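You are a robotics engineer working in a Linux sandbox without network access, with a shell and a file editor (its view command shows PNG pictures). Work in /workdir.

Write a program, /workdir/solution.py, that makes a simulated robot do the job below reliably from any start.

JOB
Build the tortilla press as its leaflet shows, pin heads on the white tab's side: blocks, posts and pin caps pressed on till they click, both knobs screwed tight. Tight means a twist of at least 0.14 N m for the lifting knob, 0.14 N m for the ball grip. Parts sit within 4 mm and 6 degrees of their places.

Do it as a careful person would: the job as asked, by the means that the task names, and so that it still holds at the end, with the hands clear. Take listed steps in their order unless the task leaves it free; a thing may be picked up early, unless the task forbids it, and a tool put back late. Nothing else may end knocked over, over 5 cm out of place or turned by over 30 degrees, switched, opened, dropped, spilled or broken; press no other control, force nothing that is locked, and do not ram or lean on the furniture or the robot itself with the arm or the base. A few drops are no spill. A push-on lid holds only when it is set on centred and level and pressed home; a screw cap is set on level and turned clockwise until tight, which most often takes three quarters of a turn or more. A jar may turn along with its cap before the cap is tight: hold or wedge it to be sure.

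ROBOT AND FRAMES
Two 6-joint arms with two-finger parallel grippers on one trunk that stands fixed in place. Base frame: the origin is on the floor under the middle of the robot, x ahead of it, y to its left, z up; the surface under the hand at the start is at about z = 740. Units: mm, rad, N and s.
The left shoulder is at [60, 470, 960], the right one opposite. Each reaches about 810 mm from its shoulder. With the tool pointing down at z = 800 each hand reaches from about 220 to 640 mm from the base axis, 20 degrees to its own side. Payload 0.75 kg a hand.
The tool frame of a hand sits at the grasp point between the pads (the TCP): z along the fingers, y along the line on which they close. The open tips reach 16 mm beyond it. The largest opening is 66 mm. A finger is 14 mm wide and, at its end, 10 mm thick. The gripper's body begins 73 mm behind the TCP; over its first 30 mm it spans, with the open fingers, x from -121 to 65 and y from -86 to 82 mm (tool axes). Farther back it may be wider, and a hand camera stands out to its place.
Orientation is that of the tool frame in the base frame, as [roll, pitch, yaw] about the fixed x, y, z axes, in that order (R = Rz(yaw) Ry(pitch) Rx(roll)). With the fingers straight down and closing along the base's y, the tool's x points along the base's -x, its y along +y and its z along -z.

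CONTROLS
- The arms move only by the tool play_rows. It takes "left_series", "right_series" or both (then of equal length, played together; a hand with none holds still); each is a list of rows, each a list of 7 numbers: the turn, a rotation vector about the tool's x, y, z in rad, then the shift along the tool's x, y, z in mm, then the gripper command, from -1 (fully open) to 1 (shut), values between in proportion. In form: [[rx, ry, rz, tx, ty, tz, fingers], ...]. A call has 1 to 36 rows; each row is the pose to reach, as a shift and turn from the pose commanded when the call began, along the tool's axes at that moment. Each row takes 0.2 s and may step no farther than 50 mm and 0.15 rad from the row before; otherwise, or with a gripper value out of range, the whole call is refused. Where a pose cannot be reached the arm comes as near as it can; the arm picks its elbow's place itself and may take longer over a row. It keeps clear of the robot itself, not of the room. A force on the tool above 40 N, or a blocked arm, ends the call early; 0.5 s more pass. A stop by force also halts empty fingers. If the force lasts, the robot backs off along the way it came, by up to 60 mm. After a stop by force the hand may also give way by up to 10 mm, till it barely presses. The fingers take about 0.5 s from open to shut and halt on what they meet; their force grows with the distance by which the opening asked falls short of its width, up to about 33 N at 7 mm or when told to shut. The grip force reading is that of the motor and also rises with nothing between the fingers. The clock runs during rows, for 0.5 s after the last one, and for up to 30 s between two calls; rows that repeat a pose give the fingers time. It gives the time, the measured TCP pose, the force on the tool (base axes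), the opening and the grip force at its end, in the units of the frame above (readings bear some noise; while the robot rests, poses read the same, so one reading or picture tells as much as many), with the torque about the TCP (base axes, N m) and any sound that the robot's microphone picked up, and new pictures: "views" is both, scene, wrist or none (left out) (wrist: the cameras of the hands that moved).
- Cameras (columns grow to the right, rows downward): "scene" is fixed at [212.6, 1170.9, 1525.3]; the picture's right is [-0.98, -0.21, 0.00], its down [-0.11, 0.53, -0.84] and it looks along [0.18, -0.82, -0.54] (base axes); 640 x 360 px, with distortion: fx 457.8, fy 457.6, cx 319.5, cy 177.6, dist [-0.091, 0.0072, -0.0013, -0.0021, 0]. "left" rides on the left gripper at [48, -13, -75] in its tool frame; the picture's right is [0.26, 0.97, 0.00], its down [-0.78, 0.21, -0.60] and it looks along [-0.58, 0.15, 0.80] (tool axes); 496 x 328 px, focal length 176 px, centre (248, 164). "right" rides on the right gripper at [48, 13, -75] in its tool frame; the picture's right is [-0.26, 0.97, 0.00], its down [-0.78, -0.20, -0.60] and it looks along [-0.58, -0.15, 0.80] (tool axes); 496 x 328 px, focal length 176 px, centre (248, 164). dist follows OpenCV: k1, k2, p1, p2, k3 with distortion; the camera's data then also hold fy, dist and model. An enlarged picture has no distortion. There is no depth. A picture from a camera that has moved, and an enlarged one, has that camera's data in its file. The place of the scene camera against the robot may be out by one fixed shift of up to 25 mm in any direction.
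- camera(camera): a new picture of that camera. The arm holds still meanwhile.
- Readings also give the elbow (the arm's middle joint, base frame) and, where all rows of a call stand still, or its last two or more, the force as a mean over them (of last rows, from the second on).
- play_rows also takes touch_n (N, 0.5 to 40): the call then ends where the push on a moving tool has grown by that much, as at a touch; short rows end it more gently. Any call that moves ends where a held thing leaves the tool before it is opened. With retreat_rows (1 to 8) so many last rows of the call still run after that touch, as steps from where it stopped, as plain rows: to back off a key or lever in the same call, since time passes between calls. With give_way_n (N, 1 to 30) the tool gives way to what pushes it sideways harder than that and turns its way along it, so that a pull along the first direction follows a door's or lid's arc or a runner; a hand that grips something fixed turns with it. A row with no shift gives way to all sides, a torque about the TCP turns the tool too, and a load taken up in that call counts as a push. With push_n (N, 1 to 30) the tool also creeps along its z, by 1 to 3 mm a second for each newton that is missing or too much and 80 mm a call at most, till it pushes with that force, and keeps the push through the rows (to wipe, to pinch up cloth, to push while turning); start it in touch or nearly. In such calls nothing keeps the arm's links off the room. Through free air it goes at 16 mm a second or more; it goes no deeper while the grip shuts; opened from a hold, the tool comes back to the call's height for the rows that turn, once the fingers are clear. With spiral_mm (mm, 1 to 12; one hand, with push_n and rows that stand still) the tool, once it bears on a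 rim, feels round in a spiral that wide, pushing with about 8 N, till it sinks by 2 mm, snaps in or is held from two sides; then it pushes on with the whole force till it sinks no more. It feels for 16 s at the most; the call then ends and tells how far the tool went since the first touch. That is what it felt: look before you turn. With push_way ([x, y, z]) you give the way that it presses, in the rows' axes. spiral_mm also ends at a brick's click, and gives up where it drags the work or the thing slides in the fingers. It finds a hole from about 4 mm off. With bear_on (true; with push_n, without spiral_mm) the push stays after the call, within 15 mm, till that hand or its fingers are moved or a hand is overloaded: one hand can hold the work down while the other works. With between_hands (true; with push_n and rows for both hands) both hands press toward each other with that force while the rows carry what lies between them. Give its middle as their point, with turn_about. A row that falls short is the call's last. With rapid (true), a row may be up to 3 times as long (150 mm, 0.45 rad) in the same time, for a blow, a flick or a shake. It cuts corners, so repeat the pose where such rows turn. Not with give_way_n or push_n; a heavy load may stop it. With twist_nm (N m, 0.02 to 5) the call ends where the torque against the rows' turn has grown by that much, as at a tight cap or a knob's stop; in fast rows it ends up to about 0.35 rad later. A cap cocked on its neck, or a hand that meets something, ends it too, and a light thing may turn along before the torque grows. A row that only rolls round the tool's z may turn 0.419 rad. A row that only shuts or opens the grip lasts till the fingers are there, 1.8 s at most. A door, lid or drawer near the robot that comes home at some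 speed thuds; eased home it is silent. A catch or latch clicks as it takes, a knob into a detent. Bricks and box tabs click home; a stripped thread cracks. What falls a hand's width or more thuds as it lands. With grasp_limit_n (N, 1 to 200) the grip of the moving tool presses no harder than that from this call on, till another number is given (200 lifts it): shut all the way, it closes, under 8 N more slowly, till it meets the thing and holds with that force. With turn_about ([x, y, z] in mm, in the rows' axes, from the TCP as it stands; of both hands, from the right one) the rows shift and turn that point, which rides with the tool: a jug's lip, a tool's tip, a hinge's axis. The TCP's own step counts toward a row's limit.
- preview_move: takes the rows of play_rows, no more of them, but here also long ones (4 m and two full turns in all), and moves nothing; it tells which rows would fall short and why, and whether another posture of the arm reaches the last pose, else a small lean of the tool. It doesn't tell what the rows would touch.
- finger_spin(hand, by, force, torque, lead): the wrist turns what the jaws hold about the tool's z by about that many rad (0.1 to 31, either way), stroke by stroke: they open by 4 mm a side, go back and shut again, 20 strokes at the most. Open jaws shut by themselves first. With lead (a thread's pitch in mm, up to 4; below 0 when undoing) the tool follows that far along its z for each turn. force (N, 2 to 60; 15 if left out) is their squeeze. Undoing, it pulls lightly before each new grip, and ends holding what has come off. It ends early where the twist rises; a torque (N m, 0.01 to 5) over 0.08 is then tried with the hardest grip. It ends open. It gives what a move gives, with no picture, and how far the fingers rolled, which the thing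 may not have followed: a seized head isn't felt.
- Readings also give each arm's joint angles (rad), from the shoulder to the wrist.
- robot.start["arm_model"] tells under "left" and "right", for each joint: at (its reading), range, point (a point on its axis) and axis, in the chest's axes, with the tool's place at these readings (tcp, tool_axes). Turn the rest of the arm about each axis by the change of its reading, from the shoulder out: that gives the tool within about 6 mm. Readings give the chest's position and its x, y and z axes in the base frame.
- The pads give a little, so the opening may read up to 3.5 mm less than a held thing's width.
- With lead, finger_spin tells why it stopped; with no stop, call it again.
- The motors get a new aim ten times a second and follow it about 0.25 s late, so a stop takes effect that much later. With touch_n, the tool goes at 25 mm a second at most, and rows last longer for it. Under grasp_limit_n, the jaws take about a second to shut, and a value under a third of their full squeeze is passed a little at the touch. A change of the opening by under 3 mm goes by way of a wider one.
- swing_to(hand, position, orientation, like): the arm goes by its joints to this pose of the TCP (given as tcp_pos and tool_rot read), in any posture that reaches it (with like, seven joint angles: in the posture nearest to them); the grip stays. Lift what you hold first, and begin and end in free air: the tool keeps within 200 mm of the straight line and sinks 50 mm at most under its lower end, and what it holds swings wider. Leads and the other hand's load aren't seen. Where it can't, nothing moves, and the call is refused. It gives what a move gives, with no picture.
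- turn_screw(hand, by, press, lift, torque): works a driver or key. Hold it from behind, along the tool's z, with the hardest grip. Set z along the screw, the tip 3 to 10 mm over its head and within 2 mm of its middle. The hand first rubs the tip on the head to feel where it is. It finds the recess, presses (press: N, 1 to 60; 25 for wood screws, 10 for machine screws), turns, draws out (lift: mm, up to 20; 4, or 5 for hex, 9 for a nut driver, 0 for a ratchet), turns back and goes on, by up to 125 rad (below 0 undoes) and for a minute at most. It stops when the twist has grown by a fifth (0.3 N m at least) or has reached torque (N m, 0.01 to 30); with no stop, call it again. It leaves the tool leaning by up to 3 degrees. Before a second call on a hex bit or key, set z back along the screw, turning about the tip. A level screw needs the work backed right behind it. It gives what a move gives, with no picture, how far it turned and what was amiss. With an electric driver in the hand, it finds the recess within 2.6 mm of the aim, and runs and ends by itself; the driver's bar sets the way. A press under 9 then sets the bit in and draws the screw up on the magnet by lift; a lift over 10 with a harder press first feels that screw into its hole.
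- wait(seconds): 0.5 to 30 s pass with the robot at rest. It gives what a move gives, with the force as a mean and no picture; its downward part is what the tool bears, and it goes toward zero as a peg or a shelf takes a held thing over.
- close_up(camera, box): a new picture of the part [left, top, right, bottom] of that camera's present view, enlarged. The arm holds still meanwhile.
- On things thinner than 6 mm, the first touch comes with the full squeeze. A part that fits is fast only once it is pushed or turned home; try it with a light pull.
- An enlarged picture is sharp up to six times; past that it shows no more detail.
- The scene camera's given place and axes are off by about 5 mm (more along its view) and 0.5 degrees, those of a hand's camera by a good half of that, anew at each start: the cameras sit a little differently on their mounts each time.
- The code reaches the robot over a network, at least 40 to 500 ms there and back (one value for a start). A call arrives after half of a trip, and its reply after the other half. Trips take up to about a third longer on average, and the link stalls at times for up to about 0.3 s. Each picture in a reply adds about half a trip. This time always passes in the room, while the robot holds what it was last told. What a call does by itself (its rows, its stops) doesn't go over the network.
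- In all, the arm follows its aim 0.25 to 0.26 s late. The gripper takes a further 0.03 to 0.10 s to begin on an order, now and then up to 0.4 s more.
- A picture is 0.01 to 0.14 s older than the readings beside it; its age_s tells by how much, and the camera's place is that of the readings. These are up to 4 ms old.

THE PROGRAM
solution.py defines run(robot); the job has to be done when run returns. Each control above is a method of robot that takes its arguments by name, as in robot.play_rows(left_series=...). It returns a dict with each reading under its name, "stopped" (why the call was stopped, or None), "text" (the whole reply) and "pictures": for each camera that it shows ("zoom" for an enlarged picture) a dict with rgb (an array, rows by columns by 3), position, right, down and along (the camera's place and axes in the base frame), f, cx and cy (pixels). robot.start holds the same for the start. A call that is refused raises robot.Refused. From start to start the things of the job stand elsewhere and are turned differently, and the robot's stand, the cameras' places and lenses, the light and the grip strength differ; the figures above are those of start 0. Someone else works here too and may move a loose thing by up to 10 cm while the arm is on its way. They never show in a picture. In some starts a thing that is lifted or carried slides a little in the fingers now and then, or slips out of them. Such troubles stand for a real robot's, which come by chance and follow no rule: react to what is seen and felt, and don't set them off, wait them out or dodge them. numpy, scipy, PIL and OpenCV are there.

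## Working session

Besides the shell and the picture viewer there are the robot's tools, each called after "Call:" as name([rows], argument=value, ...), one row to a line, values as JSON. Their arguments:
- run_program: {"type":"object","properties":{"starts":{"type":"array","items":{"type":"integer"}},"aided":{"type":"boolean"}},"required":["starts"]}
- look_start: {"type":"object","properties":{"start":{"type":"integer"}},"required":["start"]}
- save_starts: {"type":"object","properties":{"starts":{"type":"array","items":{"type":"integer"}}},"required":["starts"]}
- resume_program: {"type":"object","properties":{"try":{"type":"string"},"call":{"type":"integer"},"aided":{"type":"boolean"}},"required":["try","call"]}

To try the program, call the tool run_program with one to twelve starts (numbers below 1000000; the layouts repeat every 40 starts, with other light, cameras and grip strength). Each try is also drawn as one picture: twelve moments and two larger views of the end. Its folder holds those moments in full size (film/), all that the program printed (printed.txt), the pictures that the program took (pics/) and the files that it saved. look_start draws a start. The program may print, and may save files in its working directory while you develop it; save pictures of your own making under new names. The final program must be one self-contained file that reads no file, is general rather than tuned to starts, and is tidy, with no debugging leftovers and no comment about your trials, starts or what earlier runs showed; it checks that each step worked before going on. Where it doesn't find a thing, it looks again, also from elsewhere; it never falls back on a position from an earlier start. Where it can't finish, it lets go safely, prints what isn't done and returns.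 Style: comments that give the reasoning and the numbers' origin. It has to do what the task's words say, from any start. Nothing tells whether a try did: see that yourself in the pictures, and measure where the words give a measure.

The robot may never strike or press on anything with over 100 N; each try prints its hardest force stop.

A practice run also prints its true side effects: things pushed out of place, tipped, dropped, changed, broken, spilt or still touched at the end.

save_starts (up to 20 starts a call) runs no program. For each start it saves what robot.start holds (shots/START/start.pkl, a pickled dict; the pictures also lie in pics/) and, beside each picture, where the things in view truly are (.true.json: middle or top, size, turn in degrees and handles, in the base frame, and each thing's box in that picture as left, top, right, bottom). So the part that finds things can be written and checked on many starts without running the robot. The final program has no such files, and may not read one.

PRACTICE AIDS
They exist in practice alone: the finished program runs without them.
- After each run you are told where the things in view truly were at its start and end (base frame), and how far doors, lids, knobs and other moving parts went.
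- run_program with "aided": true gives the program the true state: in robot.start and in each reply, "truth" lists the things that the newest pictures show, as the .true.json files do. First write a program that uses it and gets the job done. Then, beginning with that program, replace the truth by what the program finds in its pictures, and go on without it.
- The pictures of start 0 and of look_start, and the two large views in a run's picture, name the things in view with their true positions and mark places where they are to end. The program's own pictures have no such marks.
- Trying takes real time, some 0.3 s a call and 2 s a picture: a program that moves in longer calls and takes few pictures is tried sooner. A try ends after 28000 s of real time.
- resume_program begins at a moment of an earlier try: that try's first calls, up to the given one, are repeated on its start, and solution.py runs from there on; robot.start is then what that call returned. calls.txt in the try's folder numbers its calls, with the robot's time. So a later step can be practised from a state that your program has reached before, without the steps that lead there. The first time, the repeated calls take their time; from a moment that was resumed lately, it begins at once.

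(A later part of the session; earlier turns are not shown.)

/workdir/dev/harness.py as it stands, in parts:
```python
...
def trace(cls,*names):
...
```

Call:
run_program(starts=[18,16], aided=true)

```text
start 18: the program ran to its end; ended at 409 s after 250 calls; force stops 0; side effects: p knob is still touched; picture: runs/025_start18/film.png
truly, at the start (base frame, mm): press base middle [421.0, 276.0, 756.0], turned -90.0 degrees; pressing disc middle [655.0, 534.0, 751.0], turned 179.0 degrees; top plate middle [426.0, 520.0, 759.0], turned 74.0 degrees; press lever middle [582.0, 285.0, 756.0], turned -81.0 degrees; long pin middle [579.0, 91.0, 758.0], turned 90.0 degrees; short pin middle [568.0, 57.0, 758.0], turned 90.0 degrees; hinge block middle [355.0, 109.0, 753.0], turned 80.0 degrees; hinge block middle [417.0, 73.0, 753.0], turned -34.0 degrees; lever post middle [645.0, 151.0, 773.0], turned 105.0 degrees; lever post middle [428.0, -38.0, 773.0], turned 109.0 degrees; pin cap middle [575.0, 23.0, 757.0], turned 90.0 degrees; pin cap middle [575.0, -11.0, 757.0], turned 90.0 degrees; lifting knob middle [347.0, -2.0, 750.0], turned -109.0 degrees; ball grip middle [644.0, -74.0, 759.0], turned -27.0 degrees; pin rest middle [575.0, 40.0, 748.0], turned -90.0 degrees
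truly, at the end (base frame, mm): press base middle [423.0, 276.0, 756.0], turned -90.0 degrees; pressing disc middle [408.0, 276.0, 770.0], turned -89.0 degrees; top plate middle [426.0, 291.0, 783.0], turned -88.0 degrees; press lever middle [582.0, 285.0, 756.0], turned -81.0 degrees; long pin middle [422.0, 367.0, 772.0], turned 90.0 degrees; short pin middle [568.0, 56.0, 758.0], turned 90.0 degrees; hinge block middle [453.0, 368.0, 775.0], turned 90.0 degrees; hinge block middle [393.0, 368.0, 775.0], turned -90.0 degrees; lever post middle [442.0, 184.0, 795.0], turned 89.0 degrees; lever post middle [404.0, 184.0, 795.0], turned 90.0 degrees; pin cap middle [575.0, 23.0, 757.0], turned 90.0 degrees; pin cap middle [575.0, -11.0, 757.0], turned 90.0 degrees; lifting knob middle [374.0, 232.0, 803.0], turned 1.0 degrees; ball grip middle [644.0, -74.0, 759.0], turned -27.0 degrees; pin rest middle [575.0, 40.0, 748.0], turned -90.0 degrees; tortilla press leaflet middle [814.0, 217.0, 873.0], turned -95.0 degrees
Traceback (most recent call last):
  File "solution.py", line 70, in run
    try: log('#### step',f.__name__); f(*a)
                                      ~^^^^
  File "solution.py", line 45, in screw
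    arm,seat=H.fetch(loose(kind),host,shift(*stud)); f=Fitting(arm,host,seat,11); H.line_up(f); snap(arm,'lined'); H.enter(f,5)
                                                                                                                   ~~~~~~~^^^^^
  File "/workdir/dev/harness.py", line 76, in g
    try: r=f(self,*a,**k)
           ~^^^^^^^^^^^^^
  File "/workdir/src/h_skills.py", line 115, in enter
    self.see_load(arm)
    ~~~~~~~~~~~~~^^^^^
  File "/workdir/src/h_skills.py", line 49, in see_load
    raise Trouble(f"the {part.kind} can't be seen in the fingers")
prog.Trouble: the knob can't be seen in the fingers
calls 250 clock 407.9 real 676 cpu 37

start 16: the program ran to its end; ended at 528 s after 267 calls; force stops 0; side effects: p plate is still touched; p knob is still touched; picture: runs/025_start16/film.png
truly, at the start (base frame, mm): press base middle [395.0, 215.0, 756.0], turned -90.0 degrees; pressing disc middle [555.0, 430.0, 751.0], turned -83.0 degrees; top plate middle [369.0, 482.0, 759.0], turned -96.0 degrees; press lever middle [567.0, 206.0, 756.0], turned -69.0 degrees; long pin middle [533.0, 31.0, 758.0], turned 108.0 degrees; short pin middle [533.0, -4.0, 758.0], turned 108.0 degrees; hinge block middle [303.0, 4.0, 753.0], turned 49.0 degrees; hinge block middle [428.0, 21.0, 753.0], turned 16.0 degrees; lever post middle [286.0, 303.0, 773.0], turned -86.0 degrees; lever post middle [422.0, -64.0, 773.0], turned -90.0 degrees; pin cap middle [550.0, -34.0, 757.0], turned 108.0 degrees; pin cap middle [561.0, -66.0, 757.0], turned 108.0 degrees; lifting knob middle [291.0, -100.0, 750.0], turned -74.0 degrees; ball grip middle [355.0, -73.0, 759.0], turned 141.0 degrees; pin rest middle [545.0, -18.0, 748.0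], turned -72.0 degrees; tortilla press leaflet middle [767.0, 180.0, 873.0], turned -89.0 degrees
truly, at the end (base frame, mm): press base middle [417.0, 209.0, 756.0], turned -98.0 degrees; pressing disc middle [400.0, 211.0, 770.0], turned -98.0 degrees; top plate middle [420.0, 227.0, 783.0], turned -99.0 degrees; press lever middle [567.0, 206.0, 756.0], turned -69.0 degrees; long pin middle [397.0, 306.0, 772.0], turned 85.0 degrees; short pin middle [532.0, -3.0, 758.0], turned 107.0 degrees; hinge block middle [400.0, 305.0, 775.0], turned -97.0 degrees; hinge block middle [460.0, 296.0, 775.0], turned -98.0 degrees; lever post middle [422.0, 116.0, 795.0], turned 81.0 degrees; lever post middle [384.0, 121.0, 796.0], turned 80.0 degrees; pin cap middle [549.0, -33.0, 757.0], turned 108.0 degrees; pin cap middle [559.0, -66.0, 757.0], turned 107.0 degrees; lifting knob middle [346.0, 174.0, 792.0], turned -13.0 degrees; ball grip middle [355.0, -73.0, 759.0], turned 141.0 degrees; pin rest middle [544.0, -17.0, 748.0], turned -72.0 degrees; tortilla press leaflet middle [767.0, 180.0, 873.0], turned -89.0 degrees
Traceback (most recent call last):
  File "solution.py", line 70, in run
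    try: log('#### step',f.__name__); f(*a)
                                      ~^^^^
  File "solution.py", line 51, in screw
    H.see_load(arm); log(off(f),state(arm),truth(kind,'base',host.kind))
                                ~~~~~^^^^^
  File "/workdir/dev/harness.py", line 129, in state
    return f"F {arm.force.round(1)} inst {r[arm.side+'_wrist_force']} T {r[arm.side+'_torque']} cmd-q-sag {((c-arm.q-P.Posture(arm,arm.q).sag())*1000).round(0)} felt-cmd {((f-c)*1000).round(0)} gap {arm.gap}"
                                          ~^^^^^^^^^^^^^^^^^^^^^^^^^
KeyError: 'left_wrist_force'
calls 267 clock 526.2 real 808 cpu 42
```

```bash
cd /workdir && cat > tr.sh <<'E'
#!/bin/bash
# compact trace: tr.sh run first last  (F=1: all fits)
awk -v a=${2:-0} -v b=${3:-99999} '$1>=a && $1<=b' runs/$1/trace.txt | { if [ -z "$F" ]; then grep -Ev "fit .* ok sup .* sur [0-2]\.|  = |pick |line_up|let_go|fetch |leave "; else cat; fi; } | sed -E 's/^ *([0-9]+) +[0-9.]+ /\1 /; s/ sd \[.*//; s/ trim \[[^]]*\]//; s/\]z\[[^]]*\]/]/g; s/ True//; s/ +/ /g; s/\[ /[/g; s/ \]/]/g; s/\. / /g; s/\.\]/]/g; s/\.0([],])/\1/g; s/, \{\}//g; s/, /,/g' | cut -c1-${W:-200}
E
grep "####" runs/025_start18/trace.txt runs/025_start16/trace.txt | awk '{printf "%s:%s ",$2,$6}'; echo; ./tr.sh 025_start18 178 260
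```

```text
9:upright 40:upright 65:upright 90:upright 118:disc 148:plate 183:pin 229:screw 9:upright 36:upright 63:upright 88:upright 113:disc 139:plate 167:pin 222:screw 
178 miss [-0.6 -0.2 -2] turn [-0.3 0.4 0.4]
179 fingers left 37.5 gap 37.8
180 glide left [419.7 279.5 850.8] left [2 -0.9 1] F [0.4 -0.2 -5.8] 
182 END plate miss [-0.1 0.3 -2.8] turn [0.1 -0.2 -0.1] [('base',[421,275,756],-89,0,[740,772]),('plate',[421,291,783],-90,0,[764,802])]
183 #### step pin
183 plan long pin12 left width 17 1.1/15 > 0.4/0 [375.9 366.3 774.8] cpu 0.5
183 travel left [534 93.6 822.7]
187 close_in left [533.4 94 788.7] 0.8/-2.5/0.5 [0.6 -0.5 2.5] F [1 -1.4 2.8]
190 close_in left [533.2 94 788.8] 2.1/-1.6/0.2 0.7/-0.1/0.2 [-0.6 -0.3 0.1] F [1.2 -0.7 3]
191 truth short pin [568,56,758] 90.0 90 [748,768]
191 glide left [533.2 94 767.4] left [0.4 -0.3 0.2] F [-1.3 1.7 6.1] 
192 truth long pin [579,90,758] 89.0 90 [747,769]
192 truth cap [575,23,757] 90.0 88 [748,765]
192 truth cap [575,-11,757] 90.0 88 [748,765]
192 fingers left 0 gap 15.9
193 glide left [532.6 94.3 796.8] left [2.2 -1.1 4.5] F [4.9 -2.3 -5.9] 
194 travel left [278.3 364.7 808.9]
198 close_in left [278.6 365 783.9] 1.3/0.6/0.7 [0.6 -0.4 1.2] F [-4.9 1.7 0.3]
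200 enter Fitting 8 (2 2)
202 close_in left [283.6 365 783.9] 1.3/-0.8/0.3 0.8/0.6/0.4 [0.6 -0.4 -0.7] F [-4.4 2.2 0.8]
203 glide left [294.6 365.1 783.9] left [0.3 -0.2 -1] F [-5.4 1.2 0.2] miss [-0.4 -0.8 -78.3] turn [-0.1 -0 -0]
205 glide left [308.8 365.4 784.2] left [-0.3 0.7 -0.4] F [-5.1 1.7 2.1] miss [0.4 -1.1 -63.7] turn [0.1 0 0.1]
206 miss [0.3 -1.8 -63.4] turn [0.4 0 0.1] [('long pin',[355,365,775],90,92,[761,788])]
207 glide left [327 365.7 784] left [-0.5 -0.1 -0.4] F [-5.1 0.9 2.9] miss [-0.1 -0.7 -45.5] turn [0 0.2 -0.1]
208 miss [-0.1 -1.1 -45.2] turn [0.1 0.2 -0.1] [('long pin',[373,366,774],89,92,[760,788])]
209 truth base [423,276,756] -90.0 0 [740,772]
209 truth disc [408,276,770] -89.0 0 [759,781]
209 truth plate [423,292,783] -91.0 0 [764,802]
209 truth block [453,368,775] 90.0 0 [762,788]
209 truth block [393,368,775] -90.0 0 [762,788]
209 truth post [404,184,795] 90.0 0 [762,827]
209 glide left [359.1 366.1 783.8] left [2.3 -1.1 0.5] F [-7.2 1.2 0.5] miss [-0.6 1.1 -16.4] turn [-0.4 0.3 0.1]
210 miss [-0.9 -1.1 -16.1] turn [0.5 0.1 0.1] [('long pin',[403,368,774],90,91,[761,786])]
211 glide left [369.5 366.3 783.4] left [1.8 -1.3 0.1] F [-7.7 2.9 1.5] miss [-0.8 0.9 -5.9] turn [-0.5 0.5 0.1]
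212 miss [-0.2 1.7 -5.6] turn [-0.9 0.6 0.1] [('long pin',[413,368,773],90,91,[761,786])]
213 truth plate [426,291,783] -88.0 0 [764,802]
213 truth long pin [413,367,772] 90.0 90 [760,784]
213 fingers left 20.0 gap 19.8
214 glide left [347.4 365.8 783.1] left [-0.3 0.4 -1.2] F [6 -1.8 -4.5] 
215 fingers left 0 gap 0.4
215 back 11.5
216 truth long pin [418,367,772] 90.0 90 [760,784]
216 glide left [361.8 366 783.1] left [0.7 -0.2 0.3] F [-6 1.3 1.3] 
217 truth long pin [419,367,772] 90.0 90 [760,784]
217 fit base ok sup 0.77 sur 5.3 n 212 d [-1 2.1 0.1] [0.2 0.2 -0.8]
218 fit long pin FAIL sup 0.00 sur 0.0 n 2 d [0 0 0] [0 0 0]
218 0 miss [0.1 2 -7.9] turn [-1.1 0.1 -0.1] [('base',[423,276,756],-90,0,[740,772]),('long pin',[419,367,772],90,90,[760,784])]
219 truth long pin [422,367,772] 90.0 90 [760,784]
219 glide left [363.8 366.1 783.1] left [1.1 -0.2 -0.3] F [-6.1 0.1 2.2] 
221 fit long pin FAIL sup 0.00 sur 0.0 n 2 d [0 0 0] [0 0 0]
221 -2 miss [0.1 1.9 -8] turn [-1.2 0.1 -0.1] [('base',[423,276,756],-90,0,[740,772]),('long pin',[422,367,772],90,90,[760,784])]
222 glide left [365.8 366.1 783.1] left [3.1 0 -0.4] F [-6.9 0.7 4.3] 
224 fit long pin FAIL sup 0.00 sur 0.0 n 1 d [0 0 0] [0 0 0]
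224 -4 miss [0.1 1.9 -8.1] turn [-1.2 0 -0.1] [('base',[423,276,756],-90,0,[740,772]),('long pin',[422,367,772],90,90,[760,784])]
226 glide left [347.4 365.8 783.1] left [-1.8 -1.1 -0.8] F [6.7 -2.1 -4.5] 
227 glide left [349.2 366.9 833.8] left [-1.1 0.7 -1.2] F [0.8 0.5 -5.8] 
229 fit long pin FAIL sup 0.00 sur 0.8 n 0 d [-2.1 -0.4 1.9] [-0 0.3 0]
229 END long pin miss [0.1 1.8 -8.1] turn [-1.2 0 -0.1] [('base',[423,276,756],-90,0,[740,772]),('long pin',[422,367,772],90,90,[760,784])]
229 #### step screw
229 plan knob20 left width 24.5 0.0/0 > 0.0/0 [369.1 234.4 781.9] cpu 0.0
229 travel left [347 -2 817]
232 close_in left [345.9 -2.2 783.4] 0.9/3.1/0.5 [0.7 0.6 -3.1] F [-2.3 3.2 2.3]
234 close_in left [346 -2.1 783.5] 0.5/1.5/0.3 [-0.4 0.3 -1.5] F [1 -1 2.8]
235 glide left [346 -2.1 762.5] left [0.1 1 -1] F [0.4 0.3 2] 
236 truth knob [348,-2,750] -109.0 0 [740,760]
236 fingers left 0 gap 24.2
237 glide left [345.6 -2.8 793] left [0.4 -0.8 1.7] F [1.7 -1.2 -5.8] 
238 travel left [371.2 234.5 848]
240 fit plate FAIL sup 0.26 sur 5.6 n 288 d [-0 -4.2 0.4] [-0.2 -0.2 1.3]
242 close_in left [371.4 234.6 822.7] 1.6/-1.2/0.1 [-1.4 0.7 1.2] F [0.2 -0.4 2.2]
243 fit plate FAIL sup 0.37 sur 7.1 n 295 d [-0.1 4.4 0.2] [-0.8 -0.5 0.9]
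245 enter Fitting 5
246 close_in left [371.5 234.7 817.7] 0.5/0.9/0.2 [0.5 0.2 -0.9] F [0.6 -0.5 5.2]
247 truth long pin [422,367,773] 90.0 90 [760,785]
247 glide left [371.5 234.7 809.7] left [-0.9 1.5 -7.5] F [-4.4 3.7 20.4] miss [1 -1.7 13.5] turn [-0.4 -0.3 -0.2]
248 glide left [371.5 234.7 808.7] left [-1.7 1.9 -7.9] F [-1.9 1.8 20.4] miss [1.9 -2.1 12.9] turn [-0.5 -0.4 -0.1]
249 fit knob FAIL sup 0.44 sur 1.7 n 177 d [0.2 0.1 0.8] [0.2 -1.5 -0]
250 fit knob FAIL sup 0.43 sur 0.7 n 177 d [0 0 1.5] [0.2 -2.1 -0.1]
250 !! Trouble("the knob can't be seen in the fingers")
```

```bash
cd /workdir && ./tr.sh 025_start16 190 270
```

```text
190 truth plate [396,230,783] -91.0 0 [764,802]
191 truth block [369,308,775] -91.0 0 [762,788]
191 truth block [429,307,775] -91.0 0 [762,788]
191 truth post [376,124,795] 89.0 0 [762,827]
191 glide left [256.3 307.3 783.1] left [-1.6 1.5 -0.4] F [4.5 -3.8 -4.6] miss [0.4 0 -89.5] turn [-0.5 -0.5 0.1]
192 fit base FAIL sup 0.68 sur 7.2 n 233 d [-0.2 1.8 0.4] [-0.1 0.1 -0.6]
195 close_in left [258 307.3 783.3] 1.3/0.2/0.4 0.7/-0.5/0.2 [-0.5 0.7 -0.1] F [-5.5 2.6 1.8]
196 glide left [269 307.3 783.3] left [3.8 0.7 1.2] F [-8.2 2.9 1.9] miss [1.5 1.5 -81.9] turn [-0.3 0.4 0.4]
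198 truth base [404,215,756] -94.0 0 [740,772]
198 truth disc [387,215,770] -94.0 0 [759,781]
198 truth plate [403,230,783] -95.0 0 [764,802]
198 truth block [381,309,775] -94.0 0 [762,788]
198 truth block [440,304,775] -94.0 0 [762,788]
198 truth post [416,121,795] 86.0 0 [762,827]
198 truth post [378,124,795] 86.0 0 [762,827]
198 glide left [283 306.8 782.3] left [4.8 0.5 1.8] F [-6 2.1 2.2] miss [1.8 4.1 -69] turn [-1 0.1 0.8]
199 miss [-0.5 -0.4 -68.8] turn [1.7 -1 0.9] [('long pin',[325,307,772],91,90,[760,784])]
200 truth plate [404,230,783] -96.0 0 [764,802]
200 glide left [301.7 306.7 782.3] left [1.3 -0.7 0.4] F [-5.8 3.9 1.6] miss [-0.2 1.5 -47.2] turn [-0.1 -0.2 0.3]
201 miss [-1.7 -1.9 -47.3] turn [1.9 -1 0.4] [('long pin',[346,308,773],91,90,[761,785])]
202 truth base [410,212,756] -97.0 0 [740,772]
202 truth disc [394,213,770] -96.0 0 [759,781]
202 truth plate [414,230,783] -96.0 0 [764,802]
202 truth block [391,307,775] -96.0 0 [762,788]
202 truth block [451,300,775] -96.0 0 [762,788]
202 truth post [418,118,795] 83.0 0 [762,827]
202 truth post [380,123,795] 83.0 0 [762,827]
202 > play_rows {} heard: pop
202 glide left [334.1 306.7 782] left [5.2 -0.8 1.3] F [-8.2 4 2.9] miss [1.2 3.7 -19.3] turn [-0.9 0.6 0.7]
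203 truth plate [414,229,783] -96.0 0 [764,802]
203 truth block [391,306,775] -96.0 0 [762,788]
203 miss [1.1 3.6 -18.8] turn [-0.6 0.5 0.7] [('long pin',[375,306,772],90,90,[761,784])]
204 truth base [416,210,756] -98.0 0 [740,772]
204 truth disc [400,211,770] -98.0 0 [759,781]
204 truth plate [421,228,783] -97.0 0 [764,802]
204 truth block [400,305,775] -97.0 0 [762,788]
204 truth block [459,296,775] -98.0 0 [762,788]
204 truth post [422,116,795] 81.0 0 [762,827]
204 truth post [384,121,795] 82.0 0 [762,827]
204 > play_rows {} heard: snap
204 glide left [344.1 306.7 782.1] left [4.2 -0.6 2.2] F [-6 3 5.7] miss [2.7 4.5 -8.5] turn [-0.8 1.3 0.8]
205 truth base [417,209,756] -98.0 0 [740,772]
205 truth plate [421,227,783] -97.0 0 [764,802]
205 truth block [460,296,775] -98.0 0 [762,788]
205 miss [2.4 3.5 -7.8] turn [-0 1 0.7] [('long pin',[386,305,772],89,89,[760,784])]
206 truth long pin [386,305,772] 88.0 88 [759,784]
206 fingers left 19.9 gap 19.5
207 glide left [322.2 307.3 783.4] left [-2 -0.8 -0.7] F [6.1 -3.3 -3.6] 
208 fingers left 0 gap 0.0
208 back 11.0
209 truth long pin [392,305,772] 87.0 88 [760,784]
209 glide left [337.2 307.3 783.4] left [1.5 0.4 0.5] F [-6.8 2 1.7] 
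210 fit base FAIL sup 0.05 sur 1.1 n 227 d [-0.1 1.1 0.3] [0 -0 0.1]
211 fit long pin FAIL sup 0.00 sur 0.0 n 0 d [0 0 0] [0 0 0]
211 0 miss [2.4 3.5 -7.8] turn [-0 1 0.7] [('base',[417,209,756],-98,0,[740,772]),('long pin',[392,305,772],87,88,[760,784])]
212 truth long pin [393,305,772] 87.0 88 [760,785]
212 glide left [339.2 307.3 783.4] left [2.1 1 1.3] F [-6 2.7 1.9] 
213 fit base FAIL sup 0.04 sur 1.6 n 241 d [-0.3 1.5 0.3] [0.1 -0.1 0.3]
214 fit long pin FAIL sup 0.00 sur 0.0 n 0 d [0 0 0] [0 0 0]
214 -2 miss [2.4 3.5 -7.8] turn [-0 1 0.7] [('base',[417,209,756],-98,0,[740,772]),('long pin',[393,305,772],87,88,[760,785])]
215 truth long pin [396,305,772] 86.0 88 [760,784]
215 glide left [341.2 307.3 783.3] left [1.5 1.3 0.7] F [-6.7 2.6 1.7] 
216 fit base FAIL sup 0.04 sur 1.5 n 244 d [-0 1.4 0.3] [0.1 -0 0]
217 fit long pin FAIL sup 0.00 sur 0.0 n 0 d [0 0 0] [0 0 0]
217 -4 miss [2.4 3.5 -7.8] turn [-0 1 0.7] [('base',[417,209,756],-98,0,[740,772]),('long pin',[396,305,772],86,88,[760,784])]
219 truth long pin [397,305,772] 86.0 88 [760,784]
219 glide left [322.2 307.3 783.4] left [-1.6 0.2 -1] F [6.2 -3.2 -3.7] 
220 glide left [323.8 307.1 834.4] left [-0.6 0 0.3] F [0.3 0.3 -6.6] 
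221 fit base FAIL sup 0.10 sur 5.5 n 163 d [-0.6 5.8 1.8] [0.5 -0.2 0.8]
222 fit long pin FAIL sup 0.00 sur 0.0 n 7 d [0 0 0] [0 0 0]
222 END long pin miss [2.4 3.5 -7.8] turn [-0 1 0.7] [('base',[417,209,756],-98,0,[740,772]),('long pin',[397,305,772],86,88,[760,784])]
222 #### step screw
222 plan knob20 right width 24.5 0.0/0 > 0.0/0 [280.9 39.9 740] False cpu 0.5
222 travel left [330 440 1010]
223 travel right [291 -100 817]
225 fit knob ok sup 0.59 sur 3.9 n 205 d [-6.6 -1.1 5.4] [0.3 -0.7 -0.1]
226 close_in right [289.7 -97.8 783.3] 1.6/-2.0/0.4 [-0.1 1.6 2] F [-0.8 -1.7 2.3]
228 close_in right [289.8 -97.7 783.3] 0.5/0.0/0.1 [-0.4 -0.1 -0] F [0.3 1.2 2.5]
229 glide right [289.8 -97.7 762.3] left [0.2 1 -0.2] F [0.4 1.3 3] 
230 fingers right 0 gap 24.1
231 glide right [289.8 -98.9 792.3] left [1.5 1.9 1] F [2 3.2 -6.4] 
232 set_down right [280.9 39.9 740]
232 travel right [281.7 39.7 786.9]
235 close_in right [281.8 39.7 769.9] 0.9/1.1/0.3 [-0.4 -0.8 -1.1] F [0.4 0.6 2.4]
236 glide right [281.8 39.7 760.9] left [0.4 0.8 -1.7] F [-0.6 0.9 2.7] 
237 truth knob [282,38,750] 0.0 0 [740,760]
237 fingers right 36.1 gap 36.0
238 glide right [281.2 36.9 813.6] left [0.5 -0.7 -1] F [1.9 4.5 -4.6] 
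239 plan knob20 left width 24.5 0.0/1 > 0.0/1 [340.8 174.3 782.5] cpu 0.0
239 travel right [330 -440 1010]
240 travel left [279.9 39.3 818.4]
244 close_in left [280.3 38.5 786.3] 3.5/3.0/0.4 1.0/1.4/0.5 [-0.9 0.2 -1.4] F [2.2 -2.1 3.5]
246 close_in left [280.5 38.5 786.4] 0.7/0.2/0.4 [-0.6 -0.3 -0.2] F [-0.1 0.7 2]
247 glide left [280.5 38.5 765.2] left [0.1 -0.7 -0.3] F [0.8 -0.4 2.2] 
248 truth knob [282,39,750] 0.0 0 [740,760]
248 fingers left 0 gap 23.9
249 glide left [280 39.2 795.1] left [1.8 -2.4 2.1] F [2.1 -2.6 -5.9] 
250 travel left [340.8 172.8 848.3]
252 fit plate FAIL sup 0.08 sur 3.0 n 400 d [2 -2.3 -0.1] [0.1 -0.2 -0.1]
254 close_in left [340.8 172.8 823.2] 0.8/-1.1/0.3 [0.2 0.8 1] F [0.4 -1.9 3.6]
255 fit plate FAIL sup 0.09 sur 3.5 n 400 d [1.7 -2.5 1.3] [-0.1 -0.4 -0.2]
257 enter Fitting 5
258 close_in left [340.8 172.7 818.4] 0.7/0.5/0.4 [0.5 -0.4 -0.5] F [1.3 -2.2 2.9]
259 glide left [340.8 172.6 810.4] left [0.1 -0.7 0.5] F [0.6 -0.7 2.8] miss [0.8 0.3 5.5] turn [0.1 -0.1 0.1]
261 glide left [340.7 173 807.4] left [-0 -0.5 0.1] F [0.4 -0.5 3.3] miss [1 0.3 2.9] turn [0.2 -0.2 0.1]
262 miss [-0 0.4 2.6] turn [0 -0.3 0.1] [('knob',[342,174,792],75,2,[782,803])]
263 truth long pin [396,305,772] 87.0 87 [760,785]
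263 glide left [340.7 173 804.4] left [-0.6 -0 -2.3] F [0.8 0.6 7.6] miss [0.6 -0.5 2.3] turn [-0.2 -0.1 0]
264 miss [-0.7 -0.8 2] turn [-0.3 -0.1 0.1] [('knob',[342,173,792],75,2,[781,802])]
265 truth plate [420,227,783] -99.0 0 [764,802]
265 truth long pin [397,306,772] 85.0 88 [760,785]
265 truth post [384,121,796] 80.0 0 [763,828]
265 > finger_spin {'hand': 'left','by': 12,'force': 15,'torque': 0.22,'lead': 1.0} heard: pop | fingers rolled: 1.606 | strokes: 5 | stopped: it has come off its thread and is still held
266 fit knob FAIL sup 0.37 sur 4.6 n 137 d [2 -0.2 -1.1] [-0 -0.4 0]
```

```bash
cd /workdir; ls; wc -l src/*.py dev/*.py solution.py; cat src/a_geom.py src/b_parts.py
```

```text
dev
keep_011_1
keep_011_2
keep_012_2
layouts.py
mont.py
pics
runs
shots
solution.py
src
start0
tr.sh
v
   209 src/a_geom.py
   122 src/b_parts.py
   273 src/c_vision.py
    95 src/d_belief.py
   285 src/e_arm.py
   140 src/f_world.py
   144 src/g_plan.py
   158 src/h_skills.py
    17 dev/an1.py
    16 dev/an10.py
    30 dev/an11.py
    15 dev/an12.py
    17 dev/an13.py
     8 dev/an14.py
    36 dev/an2.py
    22 dev/an20.py
    16 dev/an21.py
    15 dev/an22.py
     6 dev/an23.py
    27 dev/an3.py
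    24 dev/an4.py
    23 dev/an5.py
    25 dev/an6.py
    11 dev/an7.py
    22 dev/an8.py
    22 dev/an9.py
    10 dev/dry.py
    23 dev/dry2.py
    80 dev/ex.py
   154 dev/harness.py
     7 dev/load.py
    24 dev/refit.py
    46 dev/shp.py
    25 dev/shp2.py
    27 dev/shp3.py
    12 dev/shp4.py
    13 dev/shp5.py
    14 dev/t1.py
     9 dev/t2.py
    10 dev/t3.py
    14 dev/t4.py
    50 dev/vz.py
    74 solution.py
  2370 total
import functools
import itertools

import cv2
import numpy as np
from scipy.spatial import ConvexHull

# ----------------------------------------------------------------------------------------------
# Poses: 4 x 4 matrices, in mm and rad
# ----------------------------------------------------------------------------------------------
X, Y, Z = np.eye(3)
DEG = np.pi / 180


def unit(v):
    v = np.asarray(v, float)
    return v / np.maximum(np.linalg.norm(v, axis=-1, keepdims=True), 1e-12)


def rot(vector):
    return cv2.Rodrigues(np.asarray(vector, float))[0]


def rotvec(R):
    w = np.array([R[2, 1] - R[1, 2], R[0, 2] - R[2, 0], R[1, 0] - R[0, 1]]) / 2
    sin, cos = np.linalg.norm(w), (np.trace(R[:3, :3]) - 1) / 2
    if cos < -0.99:
        return cv2.Rodrigues(np.ascontiguousarray(R[:3, :3]))[0].ravel()
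    return w * (np.arctan2(sin, cos) / sin if sin > 1e-9 else 1.0)


def frame(R=None, p=(0, 0, 0)):
    T = np.eye(4)
    if R is not None:
        T[:3, :3] = R
    T[:3, 3] = p
    return T


def shift(x=0.0, y=0.0, z=0.0):
    return frame(None, (x, y, z))


def turn(vector):
    return frame(rot(vector))


def inv(T):
    return frame(T[:3, :3].T, -T[:3, :3].T @ T[:3, 3])


def apply(T, points):
    return np.asarray(points, float) @ T[:3, :3].T + T[:3, 3]


def moved(T, vector):
    """T shifted along the axes of the frame that it is given in."""
    return frame(T[:3, :3], T[:3, 3] + vector)


def square(R):
    u, _, vt = np.linalg.svd(np.asarray(R, float))
    return u @ vt


def between(A, B, share):
    return frame(A[:3, :3] @ rot(share * rotvec(A[:3, :3].T @ B[:3, :3])),
                 A[:3, 3] + share * (B[:3, 3] - A[:3, 3]))


def difference(A, B):
    """Shift and turn that take A to B, along the outer axes."""
    return np.r_[B[:3, 3] - A[:3, 3], rotvec(B[:3, :3] @ A[:3, :3].T)]


def wrap(angle, period=2 * np.pi):
    return (angle + period / 2) % period - period / 2


def yaw_of(T):
    return np.arctan2(T[1, 0] - T[0, 1], T[0, 0] + T[1, 1])


# ----------------------------------------------------------------------------------------------
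# Shapes: unions of convex pieces, with extra lines for holes and recesses
# ----------------------------------------------------------------------------------------------
class Piece:
    """The convex hull of some corners, grown by a radius that rounds its edges."""

    def __init__(self, corners, radius=0.0, colour=None, creases=True):
        corners = np.asarray(corners, float)
        hull = ConvexHull(corners)
        normals = hull.equations[:, :3]
        edges = []
        for face, (triangle, neighbours) in enumerate(zip(hull.simplices, hull.neighbors)):
            for k, other in enumerate(neighbours):
                if other > face and normals[face] @ normals[other] < 0.99999:
                    edges.append((triangle[k - 1], triangle[k - 2], face, other))
        a, b, first, second = np.array(edges).T
        self.corners, self.radius, self.colour, self.creases = corners[hull.vertices], radius, colour, creases
        self.starts, self.ends = corners[a], corners[b]
        self.first, self.second = normals[first], normals[second]
        self.sharp = creases & (np.sum(self.first * self.second, 1) < 0.5)
        planes = np.unique(hull.equations.round(5) + 0.0, axis=0)
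        self.normals, self.offsets = planes[:, :3], radius - planes[:, 3]
        self.low, self.high = corners.min(0) - radius, corners.max(0) + radius
        self.middle = (self.low + self.high) / 2
        self.reach = np.linalg.norm(corners - self.middle, axis=1).max() + radius

    def distance(self, points):
        """Distance outside the piece (a lower bound beside its edges), negative inside."""
        return (points @ self.normals.T - self.offsets).max(-1)

    def hides(self, points, eye, grow):
        """Whether the line of sight from each point to the eye runs through the piece."""
        room = self.offsets + grow - points @ self.normals.T
        rate = (eye - points) @ self.normals.T
        with np.errstate(divide="ignore", invalid="ignore"):
            at = room / rate
        enters = np.where(rate < 0, at, 0).max(1).clip(0)
        leaves = np.where(rate >= 0, at, 1).min(1).clip(None, 1)
        return enters < leaves


def box(x, y, z, radius=0.0, colour=None, creases=True):
    spans = [(low + radius, high - radius) for low, high in (x, y, z)]
    return Piece(list(itertools.product(*spans)), radius, colour, creases)


def ring(radius, count=32, first=0.0, last=2 * np.pi):
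    angles = np.linspace(first, last, count + 1)
    return radius * np.c_[np.cos(angles), np.sin(angles), np.zeros(count + 1)]


def lathe(profile, place=np.eye(4), colour=None, sides=24, radius=0.0, creases=True):
    """A body of revolution about the z of place, from (radius, z) pairs."""
    # 1.006: a polygon of 24 sides is on average that much narrower than its circle.
    corners = np.vstack([ring(1.006 * r, sides)[:-1] + z * Z for r, z in profile])
    return Piece(apply(place, corners), radius, colour, creases)


class Shape:
    def __init__(self, pieces, lines=(), margin=-0.3, true_from=-np.inf):
        """lines: (points of a polyline, normal of the face that it is drawn on).
        margin: how far round itself it spoils the edges of things behind it.
        true_from: the z from which on its edges are those of the real thing."""
        self.pieces, self.lines, self.margin, self.true_from = list(pieces), list(lines), margin, true_from
        self.corners = np.vstack([piece.corners for piece in self.pieces])
        self.middle = (self.corners.min(0) + self.corners.max(0)) / 2
        self.reach = np.linalg.norm(self.corners - self.middle, axis=1).max()

    def joined(self, other, pose):
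        """This shape with another one fixed to it."""
        pieces = [Piece(apply(pose, piece.corners), piece.radius, piece.colour, piece.creases) for piece in other.pieces]
        lines = [(apply(pose, points), pose[:3, :3] @ normal) for points, normal in other.lines]
        return Shape(self.pieces + pieces, self.lines + lines)

    def distance(self, points, enough=40.0):
        """The least distance of some points from the shape, or enough."""
        for piece in self.pieces:
            near = ((points > piece.low - enough) & (points < piece.high + enough)).all(1)
            if near.any():
                enough = min(enough, piece.distance(points[near]).min())
        return enough

    def skin(self):
        """Points along all edges, for checks of clearance; closer together on small pieces."""
        points = []
        for piece in self.pieces:
            for start, end in zip(piece.starts, piece.ends):
                count = int(np.linalg.norm(end - start) / np.clip(piece.reach / 8, 5, 12)) + 2
                points.append(np.linspace(start, end, count))
        points = np.vstack(points)
        return points[np.unique(np.round(points / 2.5), axis=0, return_index=True)[1]]

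    def hides(self, points, eye, owners=-1):
        """Which points the shape hides from an eye. No piece hides the points that it owns."""
        hidden = np.zeros(len(points), bool)
        ways = unit(points - eye)
        for index, piece in enumerate(self.pieces):
            near = np.linalg.norm(np.cross(ways, piece.middle - eye), axis=1) < piece.reach + self.margin + 1
            near &= ~hidden & (owners != index)
            if near.any():
                hidden[near] = piece.hides(points[near], eye, self.margin)
        return hidden

    def edges(self, eye):
        """The edges that face an eye: starts, ends, the way out of the outline (0 for an inner
        edge) and the index of the piece (-1 for a drawn line)."""
        found = []
        for index, piece in enumerate(self.pieces):
            sight = eye - piece.starts
            a, b = np.sum(piece.first * sight, 1), np.sum(piece.second * sight, 1)
            outline = (a > 0) != (b > 0)
            # An inner edge beside a face seen at a grazing angle merges with the outline.
            inner = piece.sharp & (np.minimum(a, b) > 0.1 * np.linalg.norm(sight, axis=1))
            take = outline | inner
            starts, ends = piece.starts[take], piece.ends[take]
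            mean = unit(piece.first[take] + piece.second[take])
            out = unit(np.cross(ends - starts, sight[take]))
            out *= np.where(np.sum(out * mean, 1) < 0, -1, 1)[:, None] * outline[take, None]
            lift = piece.radius * np.where(outline[take, None], out, mean)
            found.append((starts + lift, ends + lift, out, np.full(len(out), index)))
        for points, normal in self.lines:
            if unit(eye - points[0]) @ normal > 0.15:
                count = len(points) - 1
                found.append((points[:-1], points[1:], np.zeros((count, 3)), np.full(count, -1)))
        return [np.concatenate(column) for column in zip(*found)]
# ----------------------------------------------------------------------------------------------
# The kit. Sizes are measured from close pictures of the parts. All parts that stand have their
# origin in the middle of their foot; on the press, x runs from the hinge to the posts and the
# white tab lies towards -y. Pins and caps have z along the way in which the pins go in.
# ----------------------------------------------------------------------------------------------
TABLE = 740.0
ACROSS = turn(-np.pi / 2 * X)        # lays z along +y
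HALF_TURN = turn(np.pi * Z)
DOWN = np.diag([-1.0, 1.0, -1.0])    # a tool that points down and closes along y
FEET = 2.0                           # the base's board stands this far above the table
DECK = 20.0                          # the base's top
DOWEL = 10.5                         # how far dowels and studs stand out
AXLE_X = 92.0                        # both pins lie this far from the middle
HINGE_ROW, POST_ROW = 30.0, 19.0     # the dowel rows' distances from the middle line
HINGE_HOLE, POST_HOLE = 12.0, 50.0   # the holes' heights in block and post
HEAD = 12.0                          # a pin head's length
PIN_LENGTH = {"long pin": 86.0, "short pin": 64.0}
PLATE_STUD, LEVER_STUD = np.array([40.3, -52.0, 20.0]), np.array([-102.0, 0.0, 20.0])
LEVER_HOLE = 102.5


def cross_hole(x, z, half_width, radius=4.85):
    return [(apply(shift(x, side * half_width, z) @ ACROSS, ring(radius, 16)), side * Y) for side in (1, -1)]


def slab(outline, half_width, radius, colour):
    """An outline of (x, z) pairs, drawn out along y."""
    return Piece([(x, side * (half_width - radius), z) for x, z in outline for side in (1, -1)], radius, colour)


def arc(x, z, radius, first, last):
    return [(x + a, z + b) for a, b, _ in ring(radius, 8, first * DEG, last * DEG)]


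def stud(foot):
    return lathe([(3, -1), (3, 11)], shift(*foot), "steel", 12, creases=False)


def base_shape():
    dowels = [lathe([(3, -1), (3, 8.4), (1.8, DOWEL)], shift(end * AXLE_X + along, side * row, DECK), "dowel", 12,
                    creases=False)
              for end, row in ((-1, HINGE_ROW), (1, POST_ROW)) for side in (1, -1) for along in (12, -12)]
    return Shape([box((-115, 115), (-75, 75), (0, DECK), 1, "dark")] + dowels)


def upright_shape(height, hole):
    return Shape([box((-20, 20), (-8, 8), (0, height), 1.2, "oak")], cross_hole(0, hole, 8))


def disc_shape():
    return Shape([lathe([(64, 0), (64, 4)], colour="white", sides=48), box((-11, 11), (-95, -62), (0, 3.6), 0, "white"),
                  box((-11, 11), (-96.5, -81.3), (0, 22), 1.5, "white")])


def plate_shape():
    tongue = slab(arc(-92.5, 10, 9, 90, 270) + [(-67, 1), (-67, 19)], 21, 0, "dark")
    return Shape([box((-68.6, 68.6), (-70, 70), (0, 20), 1, "dark"), box((-40, 40), (-15, 15), (19.5, 38.3), 1, "oak"),
                  tongue, stud(PLATE_STUD)], cross_hole(-92.5, 10, 21))


def lever_shape():
    bar = slab(arc(LEVER_HOLE, 10, 9, -90, 90) + [(-111.5, 1), (-111.5, 19)], 10, 1, "oak")
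    return Shape([bar, stud(LEVER_STUD)], cross_hole(LEVER_HOLE, 10, 10))


def pin_shape(length):
    """Bright steel mirrors what is round it, so it has no colour to go by."""
    return Shape([lathe([(8, -HEAD), (8.5, 0.5 - HEAD), (8.5, -0.5), (8, 0)], creases=False),
                  lathe([(4, -1), (4, length - 2), (2.7, length)], sides=16, creases=False)],
                 [(ring(8.2, 24) - HEAD * Z, -Z), (ring(8.2, 24), Z)])


def cap_shape():
    return Shape([lathe([(7, 0), (8, 1), (8, 14), (7, 15)], colour="red")],
                 [(ring(4.6, 16), -Z), (ring(7, 24), -Z), (ring(7, 24) + 15 * Z, Z)])


def knob_shape():
    return Shape([lathe([(12.25, 0), (12.25, 18), (10.5, 20)], colour="black")], [(ring(10.5, 24) + 20 * Z, Z)])


def ball_shape():
    ball = [(15 * np.sin(a), 24.5 - 15 * np.cos(a)) for a in np.linspace(0.4, np.pi - 0.01, 12)]
    return Shape([lathe(ball, colour="green", creases=False), lathe([(9, 0), (9, 14)], colour="green")])


def rest_shape():
    bars = [box((-68, 0), (y - 3.75, y + 3.75), (5, 17), 0.5) for y in (-25.8, 12.3)]
    return Shape([box((-68, 68), (-55, 55), (0, 6), 1, "oak"), box((2, 68), (-7.5, 8), (5, 12.5), 0.5)] + bars)


def finger_pieces(gap):
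    """The fingers' outline, fitted to pictures from the hands' own cameras. Each row is a cross
    section: z, x from and to, inner and outer face beyond the opening."""
    blade = [(16, -2, 8, 0, 2), (-20, -14.7, 15, 3.5, 19), (-60, -29, 23, 7.5, 38)]
    root = [(-22, -15, 17, 5, 18), (-50, -30, 30, 9, 32), (-73, -32, 32, 9, 45)]
    return [Piece([(x, side * (gap / 2 + y), z) for z, *spans in sections for x in spans[:2] for y in spans[2:]],
                  colour="black", creases=False) for sections in (blade, root) for side in (1, -1)]


@functools.lru_cache(None)
def fingers(gap):
    return Shape(finger_pieces(gap), margin=0.8, true_from=-8)


# Behind the fingers: the rail, the hand's camera, the box on the hand's back, and the wrist.
HAND_BODY = [box((-35, 35), (-86, 86), (-108, -73)), box((35, 68), (-28, 28), (-105, -68)),
             box((-121, -35), (-26, 26), (-152, -92)), box((-38, 38), (-38, 38), (-235, -108))]


@functools.lru_cache(None)
def hand(gap):
    pads = [box((-7, 7), sorted([side * gap / 2, side * (gap / 2 + 10)]), (-8, 16)) for side in (1, -1)]
    return Shape(finger_pieces(gap) + pads + HAND_BODY, margin=3)


SHAPES = {"base": base_shape(), "block": upright_shape(26, HINGE_HOLE), "post": upright_shape(65, POST_HOLE),
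          "disc": disc_shape(), "plate": plate_shape(), "lever": lever_shape(), "cap": cap_shape(),
          "knob": knob_shape(), "ball": ball_shape(), "rest": rest_shape(),
          **{kind: pin_shape(length) for kind, length in PIN_LENGTH.items()}}
# In N, from the parts' sizes; the soft arm sinks by 2.5 mm for each.
WEIGHTS = {"plate": 3.0, "disc": 0.6, "lever": 0.6, "long pin": 0.5, "short pin": 0.4, "post": 0.3}
```

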